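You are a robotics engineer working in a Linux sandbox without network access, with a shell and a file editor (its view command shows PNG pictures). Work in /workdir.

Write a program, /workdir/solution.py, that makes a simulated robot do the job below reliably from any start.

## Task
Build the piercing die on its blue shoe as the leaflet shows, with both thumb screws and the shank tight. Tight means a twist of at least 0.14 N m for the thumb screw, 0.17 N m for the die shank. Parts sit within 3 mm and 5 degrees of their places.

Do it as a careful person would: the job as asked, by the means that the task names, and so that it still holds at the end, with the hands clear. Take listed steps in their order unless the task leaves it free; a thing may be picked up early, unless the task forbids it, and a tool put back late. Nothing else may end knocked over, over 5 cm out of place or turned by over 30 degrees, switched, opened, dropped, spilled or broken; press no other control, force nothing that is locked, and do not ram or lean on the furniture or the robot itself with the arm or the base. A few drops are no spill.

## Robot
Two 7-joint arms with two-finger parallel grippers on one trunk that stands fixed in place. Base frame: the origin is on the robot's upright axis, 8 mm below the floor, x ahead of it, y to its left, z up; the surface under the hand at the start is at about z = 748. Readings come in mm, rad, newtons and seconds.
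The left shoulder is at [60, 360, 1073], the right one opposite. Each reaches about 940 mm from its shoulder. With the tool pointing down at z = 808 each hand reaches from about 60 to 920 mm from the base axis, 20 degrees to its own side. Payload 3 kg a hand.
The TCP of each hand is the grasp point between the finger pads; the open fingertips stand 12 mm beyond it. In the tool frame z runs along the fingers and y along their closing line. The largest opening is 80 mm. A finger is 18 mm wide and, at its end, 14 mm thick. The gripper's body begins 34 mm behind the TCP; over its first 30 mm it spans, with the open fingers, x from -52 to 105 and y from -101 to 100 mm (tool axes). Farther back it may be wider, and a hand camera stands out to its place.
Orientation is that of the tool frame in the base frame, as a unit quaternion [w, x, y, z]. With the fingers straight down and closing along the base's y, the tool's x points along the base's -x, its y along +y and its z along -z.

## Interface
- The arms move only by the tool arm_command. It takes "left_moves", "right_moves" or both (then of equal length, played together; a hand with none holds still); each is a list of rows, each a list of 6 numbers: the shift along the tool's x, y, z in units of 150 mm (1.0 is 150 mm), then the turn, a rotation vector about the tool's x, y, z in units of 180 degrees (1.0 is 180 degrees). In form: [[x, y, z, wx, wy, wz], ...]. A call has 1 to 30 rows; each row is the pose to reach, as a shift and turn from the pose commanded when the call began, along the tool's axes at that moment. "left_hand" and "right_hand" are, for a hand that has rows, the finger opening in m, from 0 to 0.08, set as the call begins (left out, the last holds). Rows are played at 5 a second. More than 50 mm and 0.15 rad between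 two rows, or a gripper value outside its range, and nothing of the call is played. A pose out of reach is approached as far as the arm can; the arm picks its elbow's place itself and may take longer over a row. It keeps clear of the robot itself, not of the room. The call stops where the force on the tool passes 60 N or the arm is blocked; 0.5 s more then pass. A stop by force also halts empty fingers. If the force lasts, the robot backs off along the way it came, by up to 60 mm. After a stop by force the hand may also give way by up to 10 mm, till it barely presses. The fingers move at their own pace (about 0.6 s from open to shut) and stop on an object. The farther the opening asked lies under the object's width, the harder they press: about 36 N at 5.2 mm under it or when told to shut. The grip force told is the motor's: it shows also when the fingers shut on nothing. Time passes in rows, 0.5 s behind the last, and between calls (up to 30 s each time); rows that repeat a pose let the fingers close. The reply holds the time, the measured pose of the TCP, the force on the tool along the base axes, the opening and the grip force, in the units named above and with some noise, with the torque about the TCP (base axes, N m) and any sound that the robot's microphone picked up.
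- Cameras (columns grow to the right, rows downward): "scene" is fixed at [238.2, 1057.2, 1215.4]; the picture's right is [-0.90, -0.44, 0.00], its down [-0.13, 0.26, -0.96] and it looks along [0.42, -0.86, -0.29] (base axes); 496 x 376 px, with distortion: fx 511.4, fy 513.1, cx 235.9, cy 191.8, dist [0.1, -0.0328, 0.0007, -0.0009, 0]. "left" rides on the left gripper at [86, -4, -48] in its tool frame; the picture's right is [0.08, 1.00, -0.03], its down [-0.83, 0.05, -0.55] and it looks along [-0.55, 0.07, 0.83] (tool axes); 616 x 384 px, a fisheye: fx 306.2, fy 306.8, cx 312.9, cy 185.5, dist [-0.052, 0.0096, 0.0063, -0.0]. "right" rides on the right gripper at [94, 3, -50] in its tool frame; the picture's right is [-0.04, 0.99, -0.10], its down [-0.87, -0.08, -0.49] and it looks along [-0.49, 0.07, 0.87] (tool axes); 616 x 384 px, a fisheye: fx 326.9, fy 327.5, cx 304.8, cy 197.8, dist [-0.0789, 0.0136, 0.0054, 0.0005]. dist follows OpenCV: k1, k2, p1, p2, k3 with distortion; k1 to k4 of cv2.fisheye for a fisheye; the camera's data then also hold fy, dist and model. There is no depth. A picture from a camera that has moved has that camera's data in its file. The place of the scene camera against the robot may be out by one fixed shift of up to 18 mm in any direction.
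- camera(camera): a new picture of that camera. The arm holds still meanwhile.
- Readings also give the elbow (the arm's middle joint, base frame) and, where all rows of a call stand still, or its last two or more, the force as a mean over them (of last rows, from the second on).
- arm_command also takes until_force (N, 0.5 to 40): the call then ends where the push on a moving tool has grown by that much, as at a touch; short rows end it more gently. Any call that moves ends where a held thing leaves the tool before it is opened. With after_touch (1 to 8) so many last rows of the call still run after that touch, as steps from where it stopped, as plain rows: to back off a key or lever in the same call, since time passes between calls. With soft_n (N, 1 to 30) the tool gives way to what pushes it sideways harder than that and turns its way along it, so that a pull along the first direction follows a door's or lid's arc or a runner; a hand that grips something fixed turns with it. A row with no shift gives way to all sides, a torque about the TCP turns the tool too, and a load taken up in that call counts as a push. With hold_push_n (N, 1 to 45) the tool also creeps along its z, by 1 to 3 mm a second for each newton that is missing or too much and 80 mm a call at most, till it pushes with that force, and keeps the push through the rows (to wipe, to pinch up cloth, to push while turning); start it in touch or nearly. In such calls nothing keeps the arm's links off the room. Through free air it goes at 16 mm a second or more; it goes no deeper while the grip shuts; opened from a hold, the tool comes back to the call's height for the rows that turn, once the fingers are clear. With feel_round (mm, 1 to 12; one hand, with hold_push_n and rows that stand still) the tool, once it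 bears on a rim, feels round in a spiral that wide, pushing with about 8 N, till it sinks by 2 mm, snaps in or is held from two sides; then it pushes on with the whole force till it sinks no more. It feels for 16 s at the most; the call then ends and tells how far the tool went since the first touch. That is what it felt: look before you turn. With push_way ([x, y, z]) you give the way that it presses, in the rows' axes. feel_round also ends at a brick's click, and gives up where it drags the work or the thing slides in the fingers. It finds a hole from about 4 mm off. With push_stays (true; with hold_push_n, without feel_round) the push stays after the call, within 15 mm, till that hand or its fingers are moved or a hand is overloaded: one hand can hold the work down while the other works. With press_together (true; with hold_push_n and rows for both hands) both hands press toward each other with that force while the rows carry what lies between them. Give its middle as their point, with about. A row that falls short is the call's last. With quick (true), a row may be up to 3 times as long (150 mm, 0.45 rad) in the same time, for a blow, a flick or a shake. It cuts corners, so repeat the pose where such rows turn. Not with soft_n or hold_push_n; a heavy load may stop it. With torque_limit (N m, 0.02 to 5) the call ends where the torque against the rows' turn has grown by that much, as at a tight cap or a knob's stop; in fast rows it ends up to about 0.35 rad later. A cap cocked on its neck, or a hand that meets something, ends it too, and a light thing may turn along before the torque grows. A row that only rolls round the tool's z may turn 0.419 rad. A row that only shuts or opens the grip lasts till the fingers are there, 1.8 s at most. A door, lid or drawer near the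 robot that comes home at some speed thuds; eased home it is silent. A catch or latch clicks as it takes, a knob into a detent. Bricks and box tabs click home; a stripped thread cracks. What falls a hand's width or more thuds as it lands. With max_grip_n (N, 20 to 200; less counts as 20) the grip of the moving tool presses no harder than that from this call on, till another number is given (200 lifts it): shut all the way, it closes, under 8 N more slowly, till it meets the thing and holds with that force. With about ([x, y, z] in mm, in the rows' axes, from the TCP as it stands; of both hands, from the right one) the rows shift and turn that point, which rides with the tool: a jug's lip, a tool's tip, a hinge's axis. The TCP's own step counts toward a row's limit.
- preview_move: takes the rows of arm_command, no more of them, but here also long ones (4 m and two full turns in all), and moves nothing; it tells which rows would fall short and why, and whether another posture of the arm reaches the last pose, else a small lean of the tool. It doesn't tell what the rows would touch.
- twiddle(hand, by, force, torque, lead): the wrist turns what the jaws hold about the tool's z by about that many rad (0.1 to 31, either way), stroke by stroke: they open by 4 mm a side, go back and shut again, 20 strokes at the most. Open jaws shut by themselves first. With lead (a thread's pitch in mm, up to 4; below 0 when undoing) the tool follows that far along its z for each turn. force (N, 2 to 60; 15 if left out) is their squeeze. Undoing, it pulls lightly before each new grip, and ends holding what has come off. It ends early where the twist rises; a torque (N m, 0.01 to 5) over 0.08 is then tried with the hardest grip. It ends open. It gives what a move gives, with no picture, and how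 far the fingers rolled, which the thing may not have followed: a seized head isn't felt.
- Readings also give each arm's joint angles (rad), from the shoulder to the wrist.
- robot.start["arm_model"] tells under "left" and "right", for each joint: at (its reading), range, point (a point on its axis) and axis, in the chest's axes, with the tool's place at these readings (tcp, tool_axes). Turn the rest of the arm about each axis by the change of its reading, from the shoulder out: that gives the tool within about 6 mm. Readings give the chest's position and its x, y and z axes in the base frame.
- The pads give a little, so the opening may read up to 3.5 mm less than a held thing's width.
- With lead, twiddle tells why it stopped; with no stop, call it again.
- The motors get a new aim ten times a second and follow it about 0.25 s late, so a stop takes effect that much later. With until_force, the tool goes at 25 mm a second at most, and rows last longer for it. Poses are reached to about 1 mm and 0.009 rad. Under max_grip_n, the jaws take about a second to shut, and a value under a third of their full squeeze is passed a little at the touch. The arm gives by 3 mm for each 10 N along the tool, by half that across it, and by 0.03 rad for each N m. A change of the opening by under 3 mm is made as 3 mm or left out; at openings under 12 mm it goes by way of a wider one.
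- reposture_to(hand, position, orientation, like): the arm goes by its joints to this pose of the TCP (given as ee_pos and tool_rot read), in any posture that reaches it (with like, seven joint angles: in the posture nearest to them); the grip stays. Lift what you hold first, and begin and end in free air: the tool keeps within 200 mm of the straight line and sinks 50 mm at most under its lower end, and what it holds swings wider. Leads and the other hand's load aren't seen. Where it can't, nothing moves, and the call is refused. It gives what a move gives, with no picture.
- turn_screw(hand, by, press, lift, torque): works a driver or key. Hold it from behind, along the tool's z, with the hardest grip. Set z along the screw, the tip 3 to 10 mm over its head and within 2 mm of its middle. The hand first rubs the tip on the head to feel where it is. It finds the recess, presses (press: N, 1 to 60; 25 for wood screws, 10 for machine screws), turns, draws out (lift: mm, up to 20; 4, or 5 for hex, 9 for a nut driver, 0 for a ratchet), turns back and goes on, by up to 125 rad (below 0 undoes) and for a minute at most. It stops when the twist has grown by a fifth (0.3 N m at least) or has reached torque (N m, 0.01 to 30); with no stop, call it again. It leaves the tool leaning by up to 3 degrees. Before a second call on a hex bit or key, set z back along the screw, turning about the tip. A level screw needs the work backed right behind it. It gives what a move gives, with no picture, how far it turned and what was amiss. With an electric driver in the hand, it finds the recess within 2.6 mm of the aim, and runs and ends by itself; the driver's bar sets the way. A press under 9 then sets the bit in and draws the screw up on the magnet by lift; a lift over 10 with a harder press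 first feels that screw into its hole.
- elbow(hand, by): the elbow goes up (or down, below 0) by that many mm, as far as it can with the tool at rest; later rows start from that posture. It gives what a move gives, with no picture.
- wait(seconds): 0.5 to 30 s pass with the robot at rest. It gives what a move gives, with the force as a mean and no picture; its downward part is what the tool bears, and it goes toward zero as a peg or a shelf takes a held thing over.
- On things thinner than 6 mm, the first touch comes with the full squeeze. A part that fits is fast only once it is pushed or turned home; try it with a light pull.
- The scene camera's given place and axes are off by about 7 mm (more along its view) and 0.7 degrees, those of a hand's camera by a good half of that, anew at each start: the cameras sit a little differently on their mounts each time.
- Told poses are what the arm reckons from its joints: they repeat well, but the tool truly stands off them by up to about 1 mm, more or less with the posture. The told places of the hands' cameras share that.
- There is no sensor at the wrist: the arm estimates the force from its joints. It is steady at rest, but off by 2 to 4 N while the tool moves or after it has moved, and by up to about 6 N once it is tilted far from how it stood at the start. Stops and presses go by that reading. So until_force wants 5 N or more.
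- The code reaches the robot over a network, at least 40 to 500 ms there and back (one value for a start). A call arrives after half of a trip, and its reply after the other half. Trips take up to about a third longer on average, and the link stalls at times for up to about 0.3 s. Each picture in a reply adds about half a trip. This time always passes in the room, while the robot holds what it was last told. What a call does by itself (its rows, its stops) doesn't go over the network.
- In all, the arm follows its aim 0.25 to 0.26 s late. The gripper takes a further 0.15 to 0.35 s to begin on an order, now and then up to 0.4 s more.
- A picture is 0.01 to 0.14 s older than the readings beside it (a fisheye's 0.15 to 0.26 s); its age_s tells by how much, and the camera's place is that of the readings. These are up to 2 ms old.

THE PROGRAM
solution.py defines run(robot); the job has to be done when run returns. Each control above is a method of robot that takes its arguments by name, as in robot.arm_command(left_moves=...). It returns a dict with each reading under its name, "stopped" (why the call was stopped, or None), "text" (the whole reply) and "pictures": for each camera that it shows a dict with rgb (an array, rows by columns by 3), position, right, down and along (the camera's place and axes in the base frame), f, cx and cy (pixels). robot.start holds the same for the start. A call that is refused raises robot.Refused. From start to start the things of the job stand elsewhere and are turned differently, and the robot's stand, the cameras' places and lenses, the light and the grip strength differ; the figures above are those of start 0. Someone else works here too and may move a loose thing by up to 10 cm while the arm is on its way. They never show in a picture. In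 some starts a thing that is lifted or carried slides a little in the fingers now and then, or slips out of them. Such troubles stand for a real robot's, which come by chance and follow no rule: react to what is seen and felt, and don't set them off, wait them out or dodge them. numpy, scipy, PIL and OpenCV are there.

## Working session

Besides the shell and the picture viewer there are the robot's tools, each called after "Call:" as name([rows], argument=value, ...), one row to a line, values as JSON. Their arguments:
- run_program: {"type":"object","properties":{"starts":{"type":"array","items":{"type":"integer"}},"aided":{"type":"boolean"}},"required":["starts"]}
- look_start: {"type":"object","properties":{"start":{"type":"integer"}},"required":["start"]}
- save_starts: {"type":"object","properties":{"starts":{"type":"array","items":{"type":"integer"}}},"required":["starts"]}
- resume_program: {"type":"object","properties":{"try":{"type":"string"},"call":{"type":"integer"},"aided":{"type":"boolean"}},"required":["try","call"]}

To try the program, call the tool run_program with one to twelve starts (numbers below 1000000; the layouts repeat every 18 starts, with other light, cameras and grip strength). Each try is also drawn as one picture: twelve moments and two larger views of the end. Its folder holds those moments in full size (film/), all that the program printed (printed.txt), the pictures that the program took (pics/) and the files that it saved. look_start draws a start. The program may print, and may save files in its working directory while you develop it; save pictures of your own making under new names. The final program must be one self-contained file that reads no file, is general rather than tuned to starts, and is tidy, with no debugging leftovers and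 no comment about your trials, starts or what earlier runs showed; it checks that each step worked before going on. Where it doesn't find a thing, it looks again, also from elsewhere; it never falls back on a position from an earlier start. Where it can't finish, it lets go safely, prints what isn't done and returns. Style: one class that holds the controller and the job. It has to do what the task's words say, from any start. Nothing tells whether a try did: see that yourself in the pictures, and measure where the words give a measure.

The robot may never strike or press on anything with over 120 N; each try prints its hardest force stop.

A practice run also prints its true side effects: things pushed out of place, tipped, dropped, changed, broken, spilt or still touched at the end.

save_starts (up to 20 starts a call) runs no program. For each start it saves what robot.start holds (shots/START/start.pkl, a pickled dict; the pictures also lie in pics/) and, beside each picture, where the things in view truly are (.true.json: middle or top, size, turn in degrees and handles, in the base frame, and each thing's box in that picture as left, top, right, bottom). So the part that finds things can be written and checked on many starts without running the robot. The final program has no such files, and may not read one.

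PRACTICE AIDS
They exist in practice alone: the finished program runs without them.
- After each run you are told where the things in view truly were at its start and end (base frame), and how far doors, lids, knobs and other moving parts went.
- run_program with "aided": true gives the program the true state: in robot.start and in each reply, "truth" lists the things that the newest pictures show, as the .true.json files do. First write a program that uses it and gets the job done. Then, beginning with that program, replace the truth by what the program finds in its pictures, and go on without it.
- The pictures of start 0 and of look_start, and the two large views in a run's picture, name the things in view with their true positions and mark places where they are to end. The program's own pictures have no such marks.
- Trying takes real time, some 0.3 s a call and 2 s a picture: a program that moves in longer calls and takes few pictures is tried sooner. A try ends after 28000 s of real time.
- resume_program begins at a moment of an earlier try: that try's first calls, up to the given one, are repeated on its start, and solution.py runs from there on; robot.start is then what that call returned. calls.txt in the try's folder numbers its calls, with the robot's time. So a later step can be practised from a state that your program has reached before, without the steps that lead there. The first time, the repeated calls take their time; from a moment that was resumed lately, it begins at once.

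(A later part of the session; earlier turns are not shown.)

Call:
run_program(starts=[1008,1009,1010,1011,1012,1013,1014,1015,1016])

```text
start 1008: the program ran to its end; ended at 2302 s after 1103 calls; force stops 0; side effects: none; picture: runs/027_start1008/film.png
truly, at the start (base frame, mm): dowel pin middle [738.0, 199.0, 772.0], turned -171.0 degrees; guide post middle [806.0, 316.0, 809.0], turned 147.0 degrees; dowel pin middle [746.0, 244.0, 772.0], turned -152.0 degrees; guide post middle [798.0, 264.0, 809.0], turned -67.0 degrees; die plate middle [765.0, -383.0, 756.0], turned 19.0 degrees; die button middle [591.0, 262.0, 756.0], turned 75.0 degrees; die button middle [659.0, -210.0, 756.0], turned 114.0 degrees; stripper plate middle [680.0, -314.0, 753.0], turned -49.0 degrees; lift spring middle [662.0, -137.0, 779.0], turned 36.0 degrees; lift spring middle [633.0, 19.0, 779.0], turned 92.0 degrees; punch plate middle [807.0, -238.0, 755.0], turned -106.0 degrees; headed punch middle [753.0, 289.0, 774.0], turned -10.0 degrees; headed punch middle [760.0, 333.0, 774.0], turned -140.0 degrees; top plate middle [920.0, -243.0, 754.0], turned -133.0 degrees; stop pin middle [698.0, 68.0, 766.0], turned -39.0 degrees; thumb screw middle [645.0, 90.0, 758.0], turned 150.0 degrees
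truly, at the end (base frame, mm): dowel pin middle [798.0, 19.0, 779.0], turned 175.0 degrees; guide post middle [803.0, 52.0, 809.0], turned 119.0 degrees; guide post middle [839.0, -58.0, 809.0], turned -84.0 degrees; die plate middle [821.0, -3.0, 779.0], turned 108.0 degrees; stripper plate middle [821.0, -3.0, 792.0], turned -72.0 degrees; lift spring middle [840.0, -58.0, 802.0], turned 43.0 degrees; lift spring middle [802.0, 52.0, 802.0], turned 91.0 degrees; punch plate middle [821.0, -2.0, 840.0], turned -72.0 degrees; headed punch middle [818.0, 7.0, 824.0], turned -32.0 degrees; headed punch middle [824.0, -11.0, 824.0], turned -171.0 degrees; top plate middle [821.0, -2.0, 852.0], turned -72.0 degrees; stop pin middle [857.0, 8.0, 778.0], turned -131.0 degrees; thumb screw middle [815.0, -34.0, 789.0], turned -110.0 degrees; thumb screw middle [827.0, 28.0, 789.0], turned -160.0 degrees; die shank middle [821.0, -2.0, 869.0], turned -54.0 degrees
The die is built, with both thumb screws and the shank tight.

start 1009: the program ran to its end; ended at 1802 s after 859 calls; force stops 0; side effects: none; picture: runs/027_start1009/film.png
truly, at the start (base frame, mm): dowel pin middle [693.0, 12.0, 753.0], turned 164.0 degrees; guide post middle [747.0, 32.0, 789.0], turned 11.0 degrees; dowel pin middle [681.0, -30.0, 753.0], turned -98.0 degrees; guide post middle [733.0, -17.0, 789.0], turned 0.0 degrees; die plate middle [850.0, -179.0, 738.0], turned 147.0 degrees; die button middle [628.0, 136.0, 738.0], turned 67.0 degrees; die button middle [634.0, -167.0, 738.0], turned -4.0 degrees; stripper plate middle [586.0, -283.0, 735.0], turned 47.0 degrees; lift spring middle [671.0, -387.0, 760.0], turned -88.0 degrees; lift spring middle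 [822.0, -297.0, 760.0], turned -89.0 degrees; punch plate middle [791.0, -408.0, 737.0], turned 61.0 degrees; headed punch middle [705.0, 54.0, 755.0], turned -94.0 degrees; headed punch middle [668.0, -72.0, 755.0], turned 7.0 degrees; top plate middle [586.0, -547.0, 736.0], turned -127.0 degrees; stop pin middle [602.0, 120.0, 748.0], turned 174.0 degrees; thumb screw middle [501.0, -271.0, 740.0], turned 48.0 degrees
truly, at the end (base frame, mm): guide post middle [714.0, -298.0, 789.0], turned -10.0 degrees; guide post middle [711.0, -187.0, 789.0], turned -12.0 degrees; die plate middle [713.0, -243.0, 760.0], turned 91.0 degrees; die button middle [713.0, -251.0, 760.0], turned 106.0 degrees; die button middle [713.0, -234.0, 760.0], turned -53.0 degrees; stripper plate middle [713.0, -243.0, 772.0], turned 91.0 degrees; lift spring middle [714.0, -298.0, 782.0], turned 39.0 degrees; lift spring middle [712.0, -186.0, 782.0], turned -79.0 degrees; punch plate middle [713.0, -243.0, 818.0], turned 91.0 degrees; headed punch middle [713.0, -251.0, 803.0], turned -121.0 degrees; headed punch middle [712.0, -234.0, 803.0], turned -6.0 degrees; top plate middle [712.0, -243.0, 830.0], turned -89.0 degrees; stop pin middle [749.0, -241.0, 759.0], turned 97.0 degrees; thumb screw middle [700.0, -270.0, 770.0], turned 85.0 degrees; thumb screw middle [727.0, -215.0, 770.0], turned 66.0 degrees; die shank middle [713.0, -243.0, 847.0], turned 85.0 degrees
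At 317 s: the button is no longer where it was; trying again.
At 1306 s: the spring slipped out of the fingers; trying again.
The die is built, with both thumb screws and the shank tight.

start 1010: the program ran to its end; ended at 2433 s after 1050 calls; force stops 0; side effects: none; picture: runs/027_start1010/film.png
truly, at the start (base frame, mm): dowel pin middle [637.0, 388.0, 765.0], turned -166.0 degrees; guide post middle [685.0, 384.0, 802.0], turned 88.0 degrees; dowel pin middle [643.0, 344.0, 765.0], turned -133.0 degrees; guide post middle [692.0, 333.0, 802.0], turned 129.0 degrees; die plate middle [635.0, 105.0, 750.0], turned -150.0 degrees; die button middle [566.0, 37.0, 750.0], turned -37.0 degrees; die button middle [844.0, 113.0, 750.0], turned -160.0 degrees; stripper plate middle [631.0, -174.0, 748.0], turned 27.0 degrees; lift spring middle [775.0, -229.0, 772.0], turned 148.0 degrees; lift spring middle [730.0, -302.0, 772.0], turned -172.0 degrees; punch plate middle [847.0, -113.0, 749.0], turned 109.0 degrees; headed punch middle [648.0, 300.0, 768.0], turned -102.0 degrees; headed punch middle [654.0, 256.0, 768.0], turned 123.0 degrees; top plate middle [735.0, -119.0, 748.0], turned 117.0 degrees; stop pin middle [847.0, 255.0, 760.0], turned -57.0 degrees; thumb screw middle [609.0, 173.0, 753.0], turned -167.0 degrees
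truly, at the end (base frame, mm): guide post middle [737.0, 122.0, 802.0], turned 50.0 degrees; guide post middle [757.0, 11.0, 802.0], turned 93.0 degrees; die plate middle [747.0, 66.0, 772.0], turned -79.0 degrees; stripper plate middle [747.0, 67.0, 785.0], turned 101.0 degrees; lift spring middle [758.0, 11.0, 795.0], turned 172.0 degrees; lift spring middle [738.0, 122.0, 795.0], turned -142.0 degrees; punch plate middle [747.0, 67.0, 832.0], turned 101.0 degrees; headed punch middle [749.0, 58.0, 817.0], turned -118.0 degrees; headed punch middle [745.0, 76.0, 817.0], turned 106.0 degrees; top plate middle [747.0, 67.0, 844.0], turned 101.0 degrees; thumb screw middle [737.0, 37.0, 783.0], turned -46.0 degrees; thumb screw middle [757.0, 96.0, 783.0], turned -140.0 degrees; die shank middle [747.0, 67.0, 860.0], turned -60.0 degrees; drilled pin board middle [674.0, 326.0, 754.0], turned -83.0 degrees
At 580 s: the button stands 13 mm proud; trying again.
At 601 s: the button is no longer where it was; trying again.
At 1534 s: the punch plate is still in the way; trying again.
At 1579 s: the post slipped out of the fingers; trying again.
The die is built, with both thumb screws and the shank tight.

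start 1011: the program ran to its end; ended at 1046 s after 581 calls; force stops 0; side effects: none; picture: runs/027_start1011/film.png
truly, at the start (base frame, mm): dowel pin middle [724.0, 238.0, 773.0], turned 41.0 degrees; guide post middle [768.0, 219.0, 809.0], turned 32.0 degrees; dowel pin middle [715.0, 195.0, 773.0], turned 64.0 degrees; guide post middle [757.0, 168.0, 809.0], turned -56.0 degrees; die plate middle [626.0, -261.0, 757.0], turned -125.0 degrees; die button middle [597.0, 51.0, 757.0], turned -37.0 degrees; die button middle [712.0, -232.0, 757.0], turned -109.0 degrees; stripper plate middle [478.0, -424.0, 755.0], turned -99.0 degrees; lift spring middle [572.0, -21.0, 780.0], turned -81.0 degrees; lift spring middle [655.0, -45.0, 780.0], turned 48.0 degrees; punch plate middle [750.0, -373.0, 756.0], turned 75.0 degrees; headed punch middle [705.0, 151.0, 775.0], turned -174.0 degrees; headed punch middle [696.0, 108.0, 775.0], turned -88.0 degrees; top plate middle [591.0, -477.0, 755.0], turned 103.0 degrees; stop pin middle [538.0, -139.0, 767.0], turned -93.0 degrees; thumb screw middle [658.0, -148.0, 760.0], turned -132.0 degrees
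truly, at the end (base frame, mm): dowel pin middle [724.0, 238.0, 773.0], turned 41.0 degrees; guide post middle [768.0, 219.0, 809.0], turned 32.0 degrees; dowel pin middle [715.0, 195.0, 773.0], turned 64.0 degrees; guide post middle [757.0, 168.0, 809.0], turned -56.0 degrees; die plate middle [725.0, -540.0, 757.0], turned -135.0 degrees; die button middle [597.0, 51.0, 757.0], turned -37.0 degrees; die button middle [681.0, -331.0, 757.0], turned -119.0 degrees; stripper plate middle [478.0, -424.0, 755.0], turned -99.0 degrees; lift spring middle [650.0, 56.0, 780.0], turned -80.0 degrees; lift spring middle [531.0, -317.0, 780.0], turned 28.0 degrees; punch plate middle [750.0, -373.0, 756.0], turned 75.0 degrees; headed punch middle [705.0, 151.0, 775.0], turned -174.0 degrees; headed punch middle [696.0, 108.0, 775.0], turned -88.0 degrees; top plate middle [591.0, -477.0, 755.0], turned 103.0 degrees; stop pin middle [538.0, -139.0, 767.0], turned -93.0 degrees; thumb screw middle [530.0, -228.0, 760.0], turned 44.0 degrees
At 624 s: the shoe is not seen in its place; trying again.
At 685 s: the shoe is not seen in its place; trying again.
At 743 s: the shoe is not seen in its place; trying again.
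At 802 s: the shoe is not seen in its place; trying again.
At 861 s: the shoe is not seen in its place; trying again.
At 920 s: the shoe is not seen in its place; trying again.
At 979 s: the shoe is not seen in its place; trying again.
Stopped: the shoe is not seen in its place. Not done: dowel, dowel, die plate, button, button, stop pin, stripper, screw, screw, post, post, spring, spring, punch plate, punch, punch, top plate, shank.

start 1012: the program ran to its end; ended at 2220 s after 1009 calls; force stops 0; side effects: none; picture: runs/027_start1012/film.png
truly, at the start (base frame, mm): dowel pin middle [780.0, 324.0, 770.0], turned -110.0 degrees; guide post middle [811.0, 375.0, 807.0], turned -100.0 degrees; dowel pin middle [798.0, 283.0, 770.0], turned 33.0 degrees; guide post middle [831.0, 327.0, 807.0], turned 104.0 degrees; die plate middle [874.0, -353.0, 754.0], turned 55.0 degrees; die button middle [656.0, -121.0, 754.0], turned 134.0 degrees; die button middle [679.0, 274.0, 754.0], turned 0.0 degrees; stripper plate middle [669.0, -426.0, 752.0], turned -112.0 degrees; lift spring middle [757.0, 123.0, 777.0], turned -87.0 degrees; lift spring middle [717.0, -316.0, 777.0], turned -6.0 degrees; punch plate middle [726.0, -159.0, 753.0], turned 98.0 degrees; headed punch middle [763.0, 366.0, 772.0], turned 1.0 degrees; headed punch middle [815.0, 241.0, 772.0], turned -160.0 degrees; top plate middle [862.0, -180.0, 752.0], turned -95.0 degrees; stop pin middle [819.0, -136.0, 765.0], turned 147.0 degrees; thumb screw middle [708.0, 22.0, 757.0], turned 10.0 degrees
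truly, at the end (base frame, mm): guide post middle [896.0, -27.0, 807.0], turned -137.0 degrees; dowel pin middle [837.0, 38.0, 778.0], turned 12.0 degrees; guide post middle [834.0, 72.0, 807.0], turned 87.0 degrees; die plate middle [865.0, 23.0, 777.0], turned 123.0 degrees; stripper plate middle [865.0, 23.0, 790.0], turned -57.0 degrees; lift spring middle [897.0, -27.0, 800.0], turned -104.0 degrees; lift spring middle [834.0, 73.0, 800.0], turned 29.0 degrees; punch plate middle [865.0, 23.0, 838.0], turned 121.0 degrees; headed punch middle [860.0, 30.0, 822.0], turned -28.0 degrees; headed punch middle [870.0, 15.0, 822.0], turned 178.0 degrees; top plate middle [865.0, 23.0, 850.0], turned -59.0 degrees; stop pin middle [897.0, 43.0, 776.0], turned 130.0 degrees; thumb screw middle [864.0, 55.0, 788.0], turned -138.0 degrees; thumb screw middle [867.0, -9.0, 788.0], turned -113.0 degrees; die shank middle [865.0, 23.0, 867.0], turned -49.0 degrees
At 1415 s: the top plate is still in the way; trying again.
The die is built, with both thumb screws and the shank tight.

start 1013: the program ran to its end; ended at 2431 s after 1028 calls; force stops 0; side effects: none; picture: runs/027_start1013/film.png
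truly, at the start (base frame, mm): dowel pin middle [825.0, 298.0, 764.0], turned -17.0 degrees; guide post middle [870.0, 276.0, 802.0], turned 115.0 degrees; dowel pin middle [802.0, 209.0, 764.0], turned -8.0 degrees; guide post middle [856.0, 224.0, 802.0], turned 176.0 degrees; die plate middle [609.0, -359.0, 748.0], turned 42.0 degrees; die button middle [758.0, 101.0, 748.0], turned -82.0 degrees; die button middle [701.0, 69.0, 748.0], turned -56.0 degrees; stripper plate middle [621.0, -194.0, 745.0], turned -177.0 degrees; lift spring middle [621.0, 28.0, 772.0], turned -170.0 degrees; lift spring middle [692.0, -179.0, 772.0], turned 40.0 degrees; punch plate middle [813.0, -275.0, 747.0], turned 108.0 degrees; headed punch middle [813.0, 253.0, 766.0], turned 170.0 degrees; headed punch middle [790.0, 164.0, 766.0], turned -25.0 degrees; top plate middle [715.0, -41.0, 746.0], turned 91.0 degrees; stop pin middle [625.0, -121.0, 759.0], turned -134.0 degrees; thumb screw middle [675.0, 381.0, 751.0], turned 98.0 degrees
truly, at the end (base frame, mm): dowel pin middle [837.0, 20.0, 772.0], turned -33.0 degrees; guide post middle [819.0, -67.0, 802.0], turned 81.0 degrees; guide post middle [862.0, 43.0, 802.0], turned 156.0 degrees; die plate middle [841.0, -13.0, 771.0], turned 68.0 degrees; stripper plate middle [841.0, -12.0, 785.0], turned -112.0 degrees; lift spring middle [862.0, 42.0, 795.0], turned -168.0 degrees; lift spring middle [819.0, -67.0, 795.0], turned 51.0 degrees; punch plate middle [841.0, -12.0, 833.0], turned 70.0 degrees; top plate middle [840.0, -12.0, 846.0], turned 70.0 degrees; thumb screw middle [816.0, -33.0, 782.0], turned 0.0 degrees; die shank middle [841.0, -12.0, 863.0], turned -76.0 degrees
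At 1210 s: the screw is no longer where it was; trying again.
The die is built, with both thumb screws and the shank tight.

start 1014: the program ran to its end; ended at 2215 s after 1031 calls; force stops 0; side effects: none; picture: runs/027_start1014/film.png
truly, at the start (base frame, mm): dowel pin middle [645.0, 462.0, 769.0], turned 171.0 degrees; guide post middle [694.0, 452.0, 806.0], turned 60.0 degrees; dowel pin middle [646.0, 323.0, 769.0], turned 75.0 degrees; guide post middle [695.0, 398.0, 806.0], turned 93.0 degrees; die plate middle [672.0, 108.0, 752.0], turned 92.0 degrees; die button middle [487.0, 510.0, 752.0], turned 82.0 degrees; die button middle [641.0, -39.0, 752.0], turned 143.0 degrees; stripper plate middle [692.0, -126.0, 750.0], turned 55.0 degrees; lift spring middle [612.0, 49.0, 776.0], turned -26.0 degrees; lift spring middle [521.0, 279.0, 776.0], turned 4.0 degrees; punch plate middle [853.0, -87.0, 751.0], turned -101.0 degrees; headed punch middle [646.0, 369.0, 771.0], turned 76.0 degrees; headed punch middle [645.0, 415.0, 771.0], turned -102.0 degrees; top plate middle [821.0, -249.0, 750.0], turned 14.0 degrees; stop pin middle [565.0, 236.0, 763.0], turned -1.0 degrees; thumb screw middle [830.0, 338.0, 755.0], turned -93.0 degrees
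truly, at the end (base frame, mm): guide post middle [796.0, 50.0, 806.0], turned 10.0 degrees; dowel pin middle [782.0, 137.0, 776.0], turned 58.0 degrees; guide post middle [798.0, 167.0, 806.0], turned 77.0 degrees; die plate middle [797.0, 108.0, 776.0], turned 89.0 degrees; stripper plate middle [797.0, 108.0, 789.0], turned 89.0 degrees; lift spring middle [798.0, 167.0, 800.0], turned -19.0 degrees; lift spring middle [795.0, 50.0, 800.0], turned -16.0 degrees; punch plate middle [797.0, 109.0, 838.0], turned -90.0 degrees; headed punch middle [797.0, 118.0, 822.0], turned -128.0 degrees; top plate middle [797.0, 108.0, 851.0], turned 90.0 degrees; thumb screw middle [781.0, 80.0, 787.0], turned -39.0 degrees; die shank middle [797.0, 109.0, 868.0], turned 110.0 degrees; drilled pin board middle [675.0, 393.0, 756.0], turned -89.0 degrees
At 1650 s: the punch plate is no longer where it was; trying again.
The die is built, with both thumb screws and the shank tight.

start 1015: the program ran to its end; ended at 2631 s after 1206 calls; force stops 2, the hardest at 60 N; side effects: none; picture: runs/027_start1015/film.png
truly, at the start (base frame, mm): dowel pin middle [733.0, 287.0, 756.0], turned 121.0 degrees; guide post middle [782.0, 292.0, 792.0], turned -47.0 degrees; dowel pin middle [760.0, 201.0, 756.0], turned -173.0 degrees; guide post middle [797.0, 242.0, 792.0], turned 77.0 degrees; die plate middle [596.0, -363.0, 740.0], turned -124.0 degrees; die button middle [625.0, 225.0, 740.0], turned -44.0 degrees; die button middle [643.0, -166.0, 740.0], turned 128.0 degrees; stripper plate middle [651.0, -13.0, 738.0], turned -60.0 degrees; lift spring middle [569.0, -288.0, 763.0], turned 18.0 degrees; lift spring middle [581.0, -146.0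, 763.0], turned 168.0 degrees; punch plate middle [849.0, -302.0, 739.0], turned 93.0 degrees; headed punch middle [773.0, 159.0, 758.0], turned 22.0 degrees; headed punch middle [747.0, 244.0, 758.0], turned -102.0 degrees; top plate middle [730.0, -329.0, 738.0], turned -51.0 degrees; stop pin middle [610.0, -88.0, 751.0], turned -53.0 degrees; thumb screw middle [563.0, 292.0, 743.0], turned 48.0 degrees
truly, at the end (base frame, mm): guide post middle [772.0, 25.0, 793.0], turned -69.0 degrees; guide post middle [851.0, -56.0, 793.0], turned -103.0 degrees; die plate middle [812.0, -16.0, 763.0], turned -46.0 degrees; stripper plate middle [811.0, -16.0, 776.0], turned -45.0 degrees; lift spring middle [851.0, -56.0, 786.0], turned 41.0 degrees; lift spring middle [772.0, 25.0, 786.0], turned -178.0 degrees; punch plate middle [811.0, -16.0, 823.0], turned 134.0 degrees; headed punch middle [805.0, -10.0, 808.0], turned 9.0 degrees; headed punch middle [818.0, -23.0, 808.0], turned -125.0 degrees; top plate middle [812.0, -16.0, 835.0], turned -46.0 degrees; stop pin middle [838.0, 11.0, 762.0], turned -48.0 degrees; thumb screw middle [803.0, 15.0, 773.0], turned 87.0 degrees; thumb screw middle [820.0, -45.0, 773.0], turned 82.0 degrees; die shank middle [811.0, -16.0, 852.0], turned -50.0 degrees
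At 837 s: the die plate is no longer where it was; trying again.
The die is built, with both thumb screws and the shank tight.

start 1016: the program ran to its end; ended at 2235 s after 1019 calls; force stops 0; side effects: none; picture: runs/027_start1016/film.png
truly, at the start (base frame, mm): dowel pin middle [765.0, 271.0, 765.0], turned -94.0 degrees; guide post middle [800.0, 407.0, 804.0], turned 4.0 degrees; dowel pin middle [749.0, 411.0, 765.0], turned -104.0 degrees; guide post middle [806.0, 352.0, 804.0], turned 159.0 degrees; die plate middle [699.0, -208.0, 749.0], turned 123.0 degrees; die button middle [548.0, 77.0, 749.0], turned 46.0 degrees; die button middle [743.0, -89.0, 749.0], turned -144.0 degrees; stripper plate middle [602.0, -356.0, 746.0], turned 95.0 degrees; lift spring middle [825.0, -101.0, 773.0], turned 85.0 degrees; lift spring middle [559.0, 282.0, 773.0], turned 78.0 degrees; punch plate middle [623.0, -27.0, 748.0], turned 97.0 degrees; headed punch middle [754.0, 365.0, 768.0], turned -161.0 degrees; headed punch middle [759.0, 318.0, 768.0], turned 151.0 degrees; top plate middle [875.0, -194.0, 747.0], turned 160.0 degrees; stop pin middle [596.0, 130.0, 760.0], turned 3.0 degrees; thumb screw middle [672.0, 115.0, 752.0], turned 30.0 degrees
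truly, at the end (base frame, mm): guide post middle [771.0, 53.0, 804.0], turned -44.0 degrees; guide post middle [837.0, 153.0, 804.0], turned 134.0 degrees; die plate middle [804.0, 104.0, 773.0], turned 59.0 degrees; stripper plate middle [804.0, 103.0, 786.0], turned 59.0 degrees; lift spring middle [771.0, 53.0, 797.0], turned 89.0 degrees; punch plate middle [804.0, 103.0, 836.0], turned 56.0 degrees; top plate middle [804.0, 103.0, 849.0], turned -125.0 degrees; stop pin middle [837.0, 83.0, 772.0], turned 62.0 degrees; thumb screw middle [775.0, 87.0, 784.0], turned -175.0 degrees; thumb screw middle [833.0, 120.0, 784.0], turned 128.0 degrees; die shank middle [804.0, 103.0, 866.0], turned -48.0 degrees
The die is built, with both thumb screws and the shank tight.
```

View /workdir/runs/027_start1011/film.png

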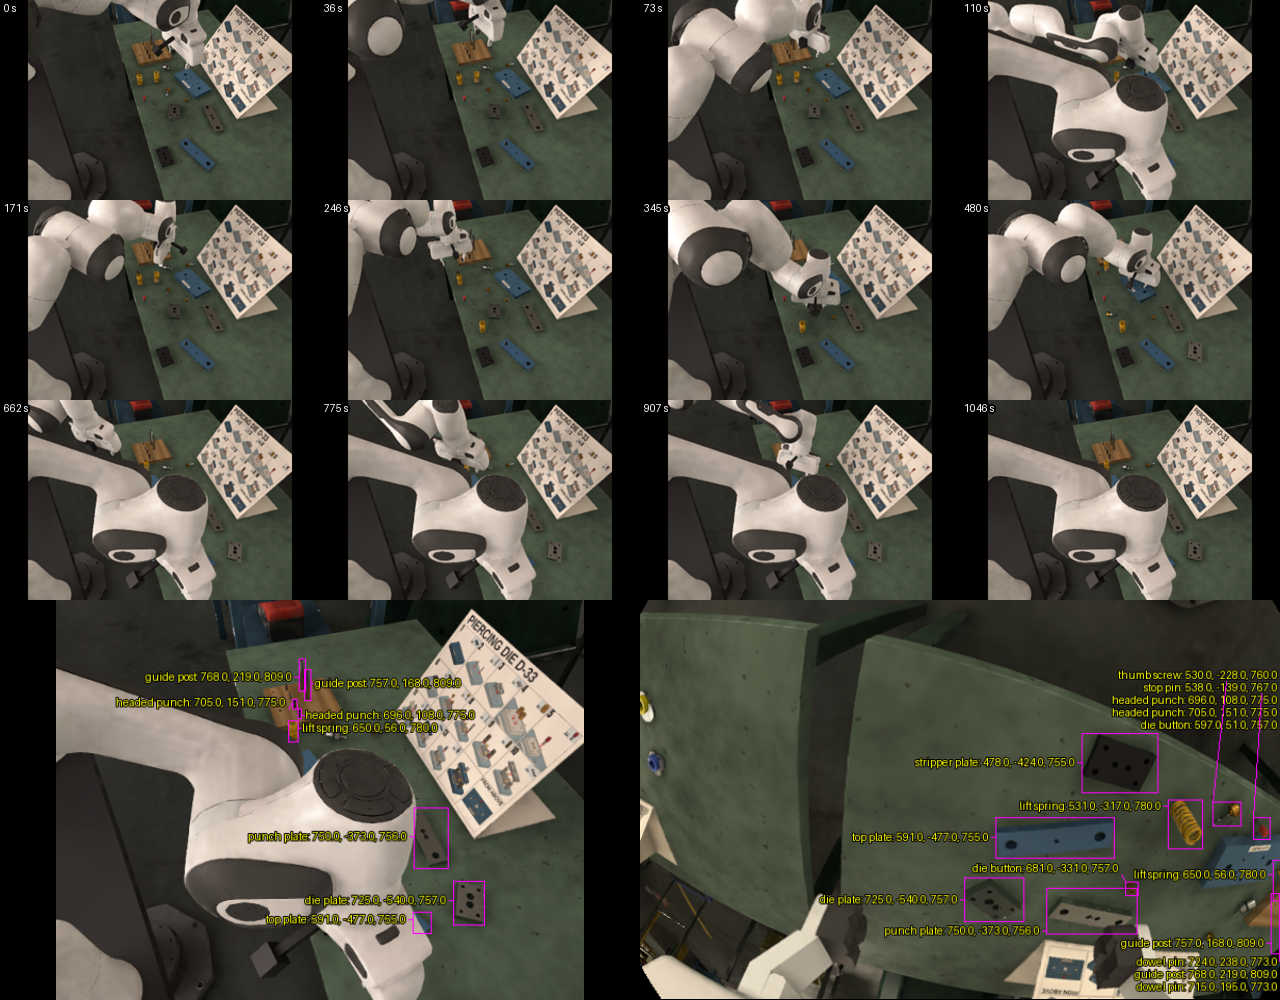

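```bash
cd /workdir && sed -n 1150,1640p solution.py
```

```text
        """Eight pictures of the bench from high above."""
        views = []
        for hand in HANDS:
            self.set_gap(hand, 80)
            for x, y in ((560, 390), (670, 370), (670, 80), (560, 100)):
                place = (x, (y + aside) * SIDE[hand], self.level + 280)
                self.travel(hand, frame(attitude(0, -0.1), place))
                views.append(self.picture(hand))
        return views

    def find_fixtures(self, views, levels):
        """Finds the bench, the leaflet, the shoe and the block, trying some levels of the bench."""
        def search(plan, kind, half_turn):
            yaws = np.radians(np.arange(-half_turn, half_turn, 3) - 90)
            return (matches(plan, stencil(kind, 0, self.scale), yaws, 1) or [(0, 0, 0, 0)])[0]

        plans = [plan_view(views, *WORK_AREA, level, 2.5) for level in levels]
        plan = max(plans, key=lambda plan: search(plan, 'shoe', 90)[0])
        self.level = plan.grid[0, 0, 2]
        green = (plan.layer('bench', (0,)) > 0.7) & (plan.grid[..., 0] < 880)    # farther back, gaps do not show
        green = cv2.morphologyEx(np.uint8(green), cv2.MORPH_OPEN, np.ones((7, 7)))
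        patches = cv2.connectedComponents(green)[1]
        front = plan.grid[patches == np.bincount(patches.ravel(), green.ravel()).argmax()][:, :2]
        self.bench = cv2.convexHull(np.float32([*front, *(front + (240, 0))]))[:, 0]
        for thing, half_turn in ((self.leaflet, 45), (self.shoe, 90), (self.block, 180)):
            score, x, y, yaw = search(plan, thing.kind, half_turn)
            if not score:
                raise Failure(f'the {thing.kind} is not found')
            thing.pose = frame(spin(yaw), (x, y, self.level))
            if thing is not self.leaflet:
                thing.pose = resting_pose(thing.kind, 0, self.scale, x, y, self.level, yaw)

    def inland(self, points):
        """How far points lie inside the edge of the bench."""
        inward = unit(np.roll(self.bench, -1, 0) - self.bench)[:, ::-1] * (-1, 1)
        return reduce(np.minimum, ((points[..., :2] - corner) @ way for corner, way in zip(self.bench, inward)))

    def best_views(self, views, pose, count=3):
        def merit(view):
            ray = view.camera[:3, 3] - pose[:3, 3]
            free = sample(view.free, project(view, pose[:3, 3] + circle(25, 8))[None]).mean()
            return free ** 2 * ray[2] / norm(ray) ** 2

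        return sorted(views, key=merit)[-count:]

    def fit_resting(self, views, kind, pose, floor=0., windows=(4, 2, 1), level=True):
        """Fits a thing that rests level or askew. Long lying parts have vague edges, so their colour counts too."""
        spread = (3, 3, 0.7, 0, 0, 0.06, 0) if level else (3, 3, 3, 0.1, 0.1, 0.06, 0)
        axes = frame(pos=placed(pose, -SHAPES[kind].length / 2 * UP))
        result = fit(views, kind, pose, self.scale, axes, spread, windows, floor)
        near = min(norm(view.camera[:3, 3] - axes[:3, 3]) for view in views) < 300
        if near and SHAPES[kind].plain and SHAPES[kind].length > 30 and abs(pose[2, 2]) < 0.7:
            shown = [np.prod(coverage(view, kind, result.pose, self.scale)) for view in views]
            result.support, result.supports = max(result.support, min(shown)), np.maximum(result.supports, shown)
        return result

    def fit_upright(self, views, kind, pose, floor, reach):
        """Fits a part that stands in a hole or on its pins, up to reach higher than a pose."""
        poses = [shifted(pose, height * UP) for height in range(0, reach, 3)]
        return max((fit(views, kind, pose, self.scale, pose, (0.7, 0.7, 1.5, 0, 0, 0.01, 0), (2, 1, 0.6), floor - 1)
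                    for pose in poses), key=lambda result: result.support)

    def slot_pose(self, slot, kind):
        return self.block.pose @ frame(pos=np.r_[slot, SHAPES[kind].length - SLOT_DEPTH] * self.scale)

    def find_rack_parts(self, views):
        """The posts, dowels and punches in the block; the punches are the darker pins."""
        def brightness(slot):
            pose = self.slot_pose(slot, 'punch')
            points = placed(pose, np.vstack([circle(3, 6, z) for z in (-1, -4, -10)]))
            return np.mean([sample(view.colours['light'], project(view, points)[None])
                            for view in self.best_views(views, pose, 2)])

        self.block.pose = self.fit_resting(self.best_views(views, self.block.pose), 'block', self.block.pose).pose
        pins = sorted(PIN_SLOTS, key=brightness)
        for kind, slots in (('post', SLOTS['post']), ('punch', pins[:2]), ('dowel', pins[2:])):
            for part, slot in zip(self.loose_parts(kind), slots):
                part.pose, part.floor, part.ground = self.slot_pose(slot, kind), self.block.pose[2, 3], ['wood']

    def loose_parts(self, *kinds):
        return [part for part in self.parts if part.seat is None and (not kinds or part.kind in kinds)]

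    def lost_parts(self):
        return [part for part in self.parts if part.pose is None]

    def resting_fit(self, views, kind, tilt, x, y, floor, yaw):
        """The best fit of a part that rests near a place: flat, tipped on its thin end or propped on other things."""
        lying = tilt == np.pi / 2
        tilts = {tilt, tipped_tilt(kind) if lying else tilt}
        poses = [resting_pose(kind, t, self.scale, x, y, floor, yaw) for t in tilts]
        result = max((self.fit_resting(views, kind, pose) for pose in poses), key=lambda result: result.support)
        result.floor, obstacles = floor, self.obstacles()
        if any(part.last is not None for part in self.lost_parts()) and (lying or not SHAPES[kind].round):
            pose = propped(kind, result.pose, self.scale, self.level, obstacles[obstacles[:, 6] < floor + 45])
            askew = self.fit_resting(views, kind, pose, windows=(6, 4, 2, 1), level=False)
            if askew.support > result.support + 0.15:
                askew.floor = floor + placed(askew.pose - result.pose, -SHAPES[kind].length / 2 * UP)[2]
                return askew
        return result

    def on_surface(self, views, surface, kind, count):
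        """Poses in which a part may rest on the free places of a surface, each with its merit."""
        views, plan, found = self.bare(views, surface.floor, surface.ground), surface.plan, []
        allowed = self.inland(plan.grid) > 3
        for prism in self.obstacles():
            allowed &= prism[6] < surface.floor + 2 or plan_distance(plan.grid, [prism])[..., 0] > 3
        if surface.thing:
            outside = plan_distance(plan.grid, prisms(surface.thing.kind, surface.thing.pose, self.scale)).min(-1)
            allowed &= outside < (2 if SHAPES[kind].round else SHAPES[kind].size[0] / 2)
        for tilt in resting_tilts(kind):
            yaws = range(0, 180, 3) if not SHAPES[kind].round else range(0, 360, 6) if tilt == np.pi / 2 else [0]
            for score, x, y, yaw in matches(plan, stencil(kind, tilt, self.scale), np.radians(yaws), count, allowed):
                best = self.best_views(views, resting_pose(kind, tilt, self.scale, x, y, surface.floor, yaw), 2)
                result = self.resting_fit(best, kind, tilt, x, y, surface.floor, yaw)
                alone = max(coverage(view, kind, result.pose, self.scale)[1] for view in best)
                shown = ramp(max(edges.share for edges in result.edges), 0.3, 0.7)
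                merit = score ** 0.3 * alone * shown * ramp(result.support, 0.25, 1) * (1 - tilt / 10)
                found.append(Record(merit=merit, kind=kind, pose=result.pose, floor=result.floor, ground=surface.ground,
                                    seat=None))
        return found

    def in_holes(self, views, kind):
        """The same for a part that has dropped into a slot of the block or onto one of its seats."""
        places = [(self.slot_pose(slot, kind), self.block, None) for slot in SLOTS.get(kind, ())]
        places += [(self.seat_pose(seat), self.base_of(seat), seat) for seat in self.open_seats() if seat.kind == kind]
        found = []
        for pose, base, seat in places:
            floor, ground = base.pose[2, 3], [SHAPES[base.kind].colour]
            best = self.bare(self.best_views(views, pose, 2), pose[2, 3], ground)
            results = [(self.fit_upright(best, kind, pose, floor, 22), seat)]
            for way in circle(0.8, 8) if kind == 'button' else ():      # it can lie cocked in the mouth of its hole
                cocked = tilted(kind, shifted(pose, SHAPES[kind].length / 2 * UP), self.scale, way)
                results.append((self.fit_resting(best, kind, cocked, floor, (3, 1.5, 0.7), level=False), None))
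            for result, seat in results:
                own = max(coverage(view, kind, result.pose, self.scale, floor)[0] for view in best)
                merit = ramp(min(result.supports), 0.45, 0.95) * (SHAPES[kind].colour == 'steel' or ramp(own, 0.3, 0.6))
                found.append(Record(merit=merit, kind=kind, pose=result.pose, floor=floor, ground=ground, seat=seat))
        return found

    def find_parts(self, views, surfaces, parts, spare=1, sure=0.25):
        """Searches surfaces for those parts whose place is not known; gives the doubtful candidates."""
        doubtful = []
        for surface in surfaces:
            cell = 2. if surface.area is WORK_AREA else 1.5
            bare = self.bare(views, surface.floor, surface.ground)
            surface.plan = plan_view(bare, *surface.area, surface.floor, cell)
        for kinds in SEARCH_ORDER:
            missing, found = [part for part in parts if part.kind in kinds and part.pose is None], []
            for kind in {part.kind for part in missing}:
                for surface in surfaces:
                    found += self.on_surface(views, surface, kind, len(missing) + spare)
                if len(surfaces) > 1 and any(part.last is not None for part in missing):
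                    found += self.in_holes(views, kind)
            for candidate in sorted(found, key=lambda candidate: -candidate.merit):
                waiting = [part for part in missing if part.kind == candidate.kind and part.pose is None]
                if candidate.merit < sure:
                    doubtful.append(candidate)
                elif waiting and self.is_vacant(candidate):
                    self.adopt(waiting[0], candidate)
        return sorted(doubtful, key=lambda candidate: -candidate.merit)

    def adopt(self, part, candidate):
        vars(part).update(pose=candidate.pose, floor=candidate.floor, ground=candidate.ground, missed=False)
        if candidate.seat:
            self.occupy(candidate.seat, part)
            candidate.seat.proud = candidate.pose[2, 3] - part.pose[2, 3]

    def is_vacant(self, candidate):
        if candidate.seat:
            return candidate.seat.part is None
        middle = placed(candidate.pose, np.outer((0.2, 0.5), -UP) * SHAPES[candidate.kind].length)
        heights = middle[:, 2:] if abs(candidate.pose[2, 2]) < 0.99 else candidate.floor + 2
        obstacles = self.obstacles()
        return not np.any((plan_distance(middle, obstacles) < 3) & (obstacles[:, 6] > heights))

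    def nearer_hand(self, point):
        return min(HANDS, key=lambda hand: norm(self.shoulder[hand] - point))

    def surfaces(self, point, reach):
        """The level places round a point on which the lost parts may rest."""
        found = [Record(area=around(point, reach), floor=self.level, ground=[], thing=None)]
        for thing in self.bearers([part for part in self.lost_parts() if part.last is not None]):
            if norm(thing.pose[:2, 3] - point[:2]) < (100 if SHAPES[thing.kind].round else reach + 60):
                ground = ['blue', 'wood' if SHAPES[thing.kind].round else SHAPES[thing.kind].colour]
                top = thing.pose[:3, 3]
                found.append(Record(area=around(top, 160), floor=top[2], ground=ground, thing=thing))
        return found

    def search_at(self, point, heights=(140, 170, 200, 240, 280)):
        """Looks for the lost parts round a point: on the bench, on top of things and in their holes."""
        with suppress(Failure):
            views = self.stereo(self.nearer_hand(point), circle(35, 8) + (*point[:2], self.level + 15), heights=heights)
            self.find_parts(views, self.surfaces(point, 170), self.parts, sure=0.3)

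    def hiding_places(self):
        """The block, the shoe and points close behind them."""
        return [thing.pose[:3, 3] + reach * way for way in (0, *spin(np.array([0, 1, -1]))[..., 0])
                for thing, reach in ((self.block, 135), (self.shoe, 100))]

    def notice_moves(self, view):
        """Marks the loose slabs in whose place a picture shows the bare bench."""
        for part in self.loose_parts():
            if part.pose is not None and not SHAPES[part.kind].round and part is not self.held[view.hand]:
                pixels = project(view, placed(part.pose, stencil(part.kind, 0, self.scale)[0][2]))[None]
                part.missed |= (sample(view.free, pixels) * sample(view.colours['bench'], pixels)).mean() > 0.5

    def search_bench(self, views, sure):
        """Finds the lost parts in pictures of the whole bench, with a close look where in doubt."""
        whole = Record(area=WORK_AREA, floor=self.level, ground=[], thing=None)
        visited = [np.zeros(3)]
        for candidate in self.find_parts(views, [whole], self.parts, 3, sure):
            wanted = any(part.kind == candidate.kind for part in self.lost_parts()) and self.is_vacant(candidate)
            if wanted and len(visited) < 9 and norm(np.array(visited) - candidate.pose[:3, 3]).min() > 50:
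                visited.append(placed(candidate.pose, -SHAPES[candidate.kind].length / 2 * UP))
                self.search_at(visited[-1])

    def likely_poses(self, slab, views):
        """Where pictures show a slab on the bench, near where it was and turned much the same."""
        plan = plan_view(views, *around(slab.pose[:3, 3], 230), self.level)
        yaws = heading(slab.pose[:3, 0]) + np.radians(np.arange(-44, 45, 2))
        return [resting_pose(slab.kind, 0, self.scale, x, y, self.level, yaw)
                for _, x, y, yaw in matches(plan, stencil(slab.kind, 0, self.scale)[:2], yaws, 2)] + [slab.pose]

    def calibrate(self, hand):
        """Looks at the shoe from several sides to learn the camera's mount, the scale and the level."""
        views, sightings, guess = [], [], (self.shoe.pose, self.scale)
        points = SHAPES['shoe'].holes * (1.15, 1.15, 0)
        while len(views) < 10 and len(sightings) < 6:
            view = self.look(hand, placed(self.shoe.pose, points), heights=(170, 200, 235), unlike=views, room=25)
            views.append(view)
            result = max((fit([view], 'shoe', pose, self.scale, pose, (8, 8, 0, 0.01, 0.01, 0.05, 0.05),
                              (9, 5, 3, 2, 1, 0.5)) for pose in self.likely_poses(self.shoe, [view])),
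                         key=lambda result: result.support)
            view.colours = view.shades = None       # only its pose and edges are needed from here on
            if result.support > 0.7:
                sightings += result.edges
                self.correction[hand], self.shoe.pose, self.scale = adjust_camera(sightings, *guess)
                self.level = self.shoe.pose[2, 3] - SHAPES['shoe'].length * self.scale
        if len(sightings) < 4:
            raise Failure('the shoe is not seen clearly')
        return sightings

    def feel_level(self, hand, sightings):
        """Touches the shoe, which tells its height better than pictures do, and calibrates to that."""
        _, tool, gap = self.touch_pose(self.shoe, [hand])
        self.reach(hand, shifted(tool, 12 * UP))
        self.set_gap(hand, gap)
        touched = self.lower(hand, 30)
        self.press(hand, 8, [self.aim[hand]] * 4)
        error = self.fingertip_height(self.tool(hand), gap) - self.shoe.pose[2, 3]
        self.withdraw(hand)
        if touched and abs(error) < 7:
            felt = shifted(self.shoe.pose, error * UP)
            self.correction[hand], self.shoe.pose, self.scale = adjust_camera(sightings, felt, self.scale, 0.05)
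            self.level = self.shoe.pose[2, 3] - SHAPES['shoe'].length * self.scale

    def survey(self):
        """Finds the fixtures, calibrates the cameras on the shoe and finds the parts."""
        def label_brightness(pose):
            points = placed(pose, LABEL * self.scale)
            return sum(sample(view.colours['light'], project(view, points)[None]).mean()
                       for view in self.best_views(views, pose))

        def review():
            for view in views:
                view.camera = calibrated(view, self.correction[view.hand])
            measured = self.shoe.pose
            self.find_fixtures(views, [self.level])
            self.shoe.pose = measured
            self.find_rack_parts(views)

        views = self.overview()
        self.find_fixtures(views, self.level + np.array([-12, -2, 8]))
        sightings = {hand: self.calibrate(hand) for hand in HANDS[::-1]}
        review()
        for hand in HANDS:
            with suppress(Failure):
                self.feel_level(hand, sightings.pop(hand))
        review()
        self.shoe.pose = max((self.shoe.pose @ turn for turn in symmetries('shoe')), key=label_brightness)
        self.search_bench(views, 0.33)

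    # ------------------------------------------------------------------------ choosing a grip

    def fingertip_height(self, tools, gap):
        corners = lattice((-9, 9), (-gap / 2 - 14, gap / 2 + 14), (-7, FINGERTIP))
        return tools[..., 2, 3] + (tools[..., 2, :3] @ corners.T).min(-1)

    def is_handy(self, kind, tools, gap, floor):
        """Whether the fingers close about level, point down steeply enough and stay off a floor."""
        return ((np.abs(tools[..., 2, 1]) < (0.1 if SHAPES[kind].round else 0.6)) & (tools[..., 2, 2] < -0.58)
                & (self.fingertip_height(tools, gap) > floor + 1))

    def plan(self, part, start, goal, hands=HANDS, without=(), also=()):
        """The best hand and grip that serve both ends of a move; each end has a pose and a floor."""
        obstacles = self.obstacles([part, *without], also)
        lying = max(abs(end.pose[2, 2]) for end in (start, goal)) < 0.5
        for grips in (square_grips, skew_grips)[:1 + lying]:
            plans = [self.plan_with(hand, part.kind, family, (start, goal), obstacles)
                     for hand, family in product(hands, grips(part.kind, self.scale))]
            if any(plans):
                return min(filter(None, plans), key=lambda plan: plan.cost)
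        return None

    def plan_with(self, hand, kind, family, ends, obstacles):
        def best_of(group):
            """The few best grips of a group that are handy at both ends, by end and turn of the part."""
            tools = np.stack([end.pose @ turns @ group[0][:, None] for end in ends], 1)
            handy = self.is_handy(kind, tools, family.width, np.array([[end.floor] for end in ends]))
            best = np.flatnonzero(handy.any(2).all(1))[:GRIPS_PER_SLANT]
            return tools[best], handy[best], group[1][best]

        def with_room(end, i):
            poses = tools[i, end]
            return self.cheapest(strains[i, end], lambda j: self.crowding(hand, poses[j], bodies[end], obstacles))

        turns = symmetries(kind)
        bodies = hand_points(family.opening), hand_points(family.width + RELEASE_OPENING)
        tools, handy, costs = map(np.concatenate, zip(*map(best_of, family.groups)))
        strains = np.where(handy, self.strain(hand, tools), np.inf)
        least = strains.min(2).sum(1)
        i, cost = self.cheapest(costs + least, lambda i: with_room(0, i)[1] + with_room(1, i)[1] - least[i])
        if i is None:
            return None
        pick, place = (tools[i, end, with_room(end, i)[0]] for end in (0, 1))
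        return Record(hand=hand, width=family.width, opening=family.opening, pick=pick, place=place, cost=cost)

    # ------------------------------------------------------------------------ picking

    def landmarks(self, thing):
        """Points of a thing that a picture of it should show."""
        points = placed(thing.pose, np.vstack(solids(thing.kind, self.scale)))[::3]
        return points[points[:, 2] > points[:, 2].max() - 30]

    def stereo(self, hand, points, heights=(100, 125, 155, 190), **wishes):
        first = self.look(hand, points, heights=heights, **wishes)
        return [first, self.look(hand, points, heights=heights, beside=first, **wishes)]

    def inspect(self, hand, part, like=None):
        """Measures a loose part from close by; it is taken for lost where it is not seen."""
        views = self.stereo(hand, self.landmarks(part), like=like)
        expected, least = part.pose, 0.45
        if not self.is_sunk(part):
            part.pose = None
            here = Record(area=around(expected[:3, 3], 130), floor=part.floor, ground=part.ground, thing=None)
            self.find_parts(views, [here], [part])
        if part.pose is None:
            part.pose, least = expected, 0.65
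        if SHAPES[part.kind].plain and part.pose[:3, 2] @ expected[:3, 2] < -0.5:
            part.pose = tilted(part.kind, part.pose, self.scale, (np.pi, 0, 0))
        self.confirm(part, views, (3, 1.5, 0.7, 0.4), least)
        return views

    def is_sunk(self, part):
        """Whether a part stands in a hole."""
        return placed(part.pose, np.vstack(solids(part.kind, self.scale)))[:, 2].min() < part.floor - 5

    def in_rack(self, part):
        return part.pose[2, 2] > 0.99 and self.is_sunk(part)

    def confirm(self, part, views, windows, least=0.45):
        views = self.bare(views, self.landmarks(part)[:, 2].max(), part.ground, [part])
        result = self.fit_resting(views, part.kind, part.pose, part.floor - 1, windows)
        part.pose = result.pose
        if result.support < least or result.supports[-1] < 0.35:
            part.last, part.pose = part.pose[:3, 3], None
            raise Failure(f'the {part.kind} is no longer where it was')

    def pick(self, part, goal, plan):
        """Takes a part with a grip that suits its goal and lifts it clear."""
        hand = plan.hand
        views = self.inspect(hand, part, plan.pick)
        plan = self.plan(part, part, goal, [hand])
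        if plan is None:
            raise Failure(f'no grip serves the {part.kind} as it lies')
        width = part.width = plan.width
        part.grip = np.linalg.inv(plan.pick) @ part.pose
        rise = self.landmarks(part)[:, 2].max() - self.fingertip_height(plan.pick, width)
        self.reach(hand, shifted(plan.pick, (rise + 25) * UP))
        self.confirm(part, views + [self.picture(hand)], (1.5, 0.7, 0.4))
        self.set_gap(hand, plan.opening)
        for height, tolerance in ((rise + 3, 1), (0, 0.6)):
            self.settle(hand, part.grip[:3, 3], part.pose[:3, 3] + height * UP, tolerance)
            if placed(self.tool(hand), part.grip[:3, 3])[2] > part.pose[2, 3] + height + 1.5:
                raise Failure(f'the fingers met something over the {part.kind}')
        part.grip[[0, 2], 3] = (np.linalg.inv(self.tool(hand)) @ part.pose)[[0, 2], 3]
        self.set_gap(hand, 0)
        if not width - 4 < self.gap(hand) < plan.opening - PICK_OPENING + 1:
            self.set_gap(hand, plan.opening)
            raise Failure(f'the fingers did not get the {part.kind}')
        self.held[hand] = part
        self.shift(hand, 35 * UP, step=8)

    def release(self, hand):
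        part, self.held[hand] = self.held[hand], None
        self.set_gap(hand, max(part.width, self.gap(hand)) + RELEASE_OPENING)
        self.withdraw(hand)

    def withdraw(self, hand):
        """Rises until there is room for the open hand; an empty hand then opens."""
        body, obstacles = np.vstack([hand_points(40), hand_points(80), self.load_points(hand)]), self.obstacles()
        rises = (rise for rise in range(40, 160, 10)
                 if self.clearance(hand, shifted(self.tool(hand), rise * UP), body, obstacles) > 14)
        self.shift(hand, (self.tool(hand)[2, 3] + next(rises, 160) - self.aim[hand][2, 3]) * UP, step=15)
        if self.held[hand] is None:
            self.set_gap(hand, 80)

    def place_pose(self, hand, goal):
        """The best pose of the tool that puts the held part at a goal."""
        part = self.held[hand]
        tools = goal.pose @ symmetries(part.kind) @ np.linalg.inv(part.grip)
        gap = part.width + RELEASE_OPENING
        handy = self.is_handy(part.kind, tools, gap, goal.floor - 1.5)
        return self.choose_pose([hand], tools, gap, np.where(handy, 0, np.inf))[1]

    def carry_over(self, hand, goal, height):
        for _ in range(4):
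            if self.travel(hand, shifted(self.place_pose(hand, goal), height * UP)):
                return
        raise Failure(f'the {hand} arm does not get the {self.held[hand].kind} to its place')

    def measure_grip(self, hand, view):
        """Corrects how the held part sits in the fingers, by the least slide that explains a picture."""
        part = self.held[hand]
        view = Record(**{**vars(view), 'free': np.ones_like(view.free)})

        def fitted(down, turn, freedom):
            pose = shifted(view.tool @ frame(rotation([0, turn, 0])) @ part.grip, -down * UP)
            spread = np.array([2 * freedom, 0.4, 2 * freedom, 0.003, 0.06 * freedom, 0.005, 0])
            result = fit([view], part.kind, pose, self.scale, view.tool, spread, (1.5, 0.7, 0.4))
            result.merit = result.support - 0.015 * abs(down) - 0.6 * abs(turn)
            return result

        expected = fitted(0, 0, 0.15)
        slid = max((fitted(down, turn, 1) for down, turn in product((0, 3, 6, -3), (0, 0.1, -0.1, 0.2, -0.2))),
                   key=lambda result: result.merit)
        if slid.merit > max(expected.support + 0.25, 0.55):
            part.grip = np.linalg.inv(view.tool) @ slid.pose

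    # ------------------------------------------------------------------------ making room

    def free_spots(self, part, keep_clear=(), tilts=None):
        """Places on the bench that have room for a part: the two handiest for each way it can rest."""
        shape, here, middle = SHAPES[part.kind], part.pose[:3, 3], self.shoe.pose[1, 3]
        across = span(min(here[1], middle - 400), max(here[1], middle + 420), 15)
        grid = lattice(span(440, 830, 15), across, [self.level])
        obstacles = self.obstacles([part], keep_clear)
        to_tall = plan_distance(grid, obstacles[obstacles[:, 6] > self.level + 45]).min(1)
        strains = {hand: np.minimum(self.strain(hand, frame(DOWN, grid)), 3) for hand in HANDS}
        handy = strains[self.nearer_hand(here)] + norm(grid - here) / 400 - ramp(to_tall, 40, 140)
        spots, body = [], np.vstack(solids(part.kind, self.scale))[::3]
        if not shape.round:
            body = np.vstack([body, np.unique(body * (1, 0, 0), axis=0)])
        for tilt in tilts or steady_tilts(part.kind):
            for yaw in np.radians(range(0, 360, 45) if tilt else [0] if shape.round else range(0, 180, 45)):
                room = np.min([np.minimum(plan_distance(grid + point, obstacles).min(1), self.inland(grid + point) - 15)
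                               for point in placed(resting_pose(part.kind, tilt, self.scale, 0, 0, 0, yaw), body)], 0)
                costs = np.where(room > 12, handy + 2 * (1 - ramp(room, 12, 50)), np.inf)
                for i in {costs.argmin(), (costs + sum(strains.values())).argmin()} if room.max() > 12 else ():
                    pose = resting_pose(part.kind, tilt, self.scale, *grid[i], yaw)
                    spots.append(Record(pose=pose, floor=self.level))
        return spots

    def stopover(self, part, goal, keep_clear=()):
        """The best place to put a part down on its way to a goal, with the plan that takes it there."""
        best = None
        for spot in self.free_spots(part, keep_clear):
            there = self.plan(part, part, spot)
            onward = there and self.plan(part, spot, goal or spot)
            if onward and (best is None or there.cost + onward.cost < best.cost):
                best = Record(spot=spot, plan=there, cost=there.cost + onward.cost, onward=onward.cost)
        return best

    def set_down(self, hand, spot):
        part = self.held[hand]
        self.carry_over(hand, spot, 25)
        if not self.lower(hand, 40):
            raise Failure(f'the {part.kind} does not come to rest on the bench')
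        part.pose, part.floor, part.ground = spot.pose, self.level, []
        self.release(hand)

    def put_aside(self, hand):
        """Puts down what a hand holds, in any way that its grip allows."""
        part = self.held[hand]
        spots = self.free_spots(part) + self.free_spots(part, tilts=[0])
        for spot in spots + [Record(pose=spot.pose, floor=spot.floor - 10) for spot in spots]:
            with suppress(Failure):
                if self.held[hand] is not None:
                    self.set_down(hand, spot)
        if self.held[hand] is not None:
            raise Failure(f'there is no place to put the {part.kind} down')
```

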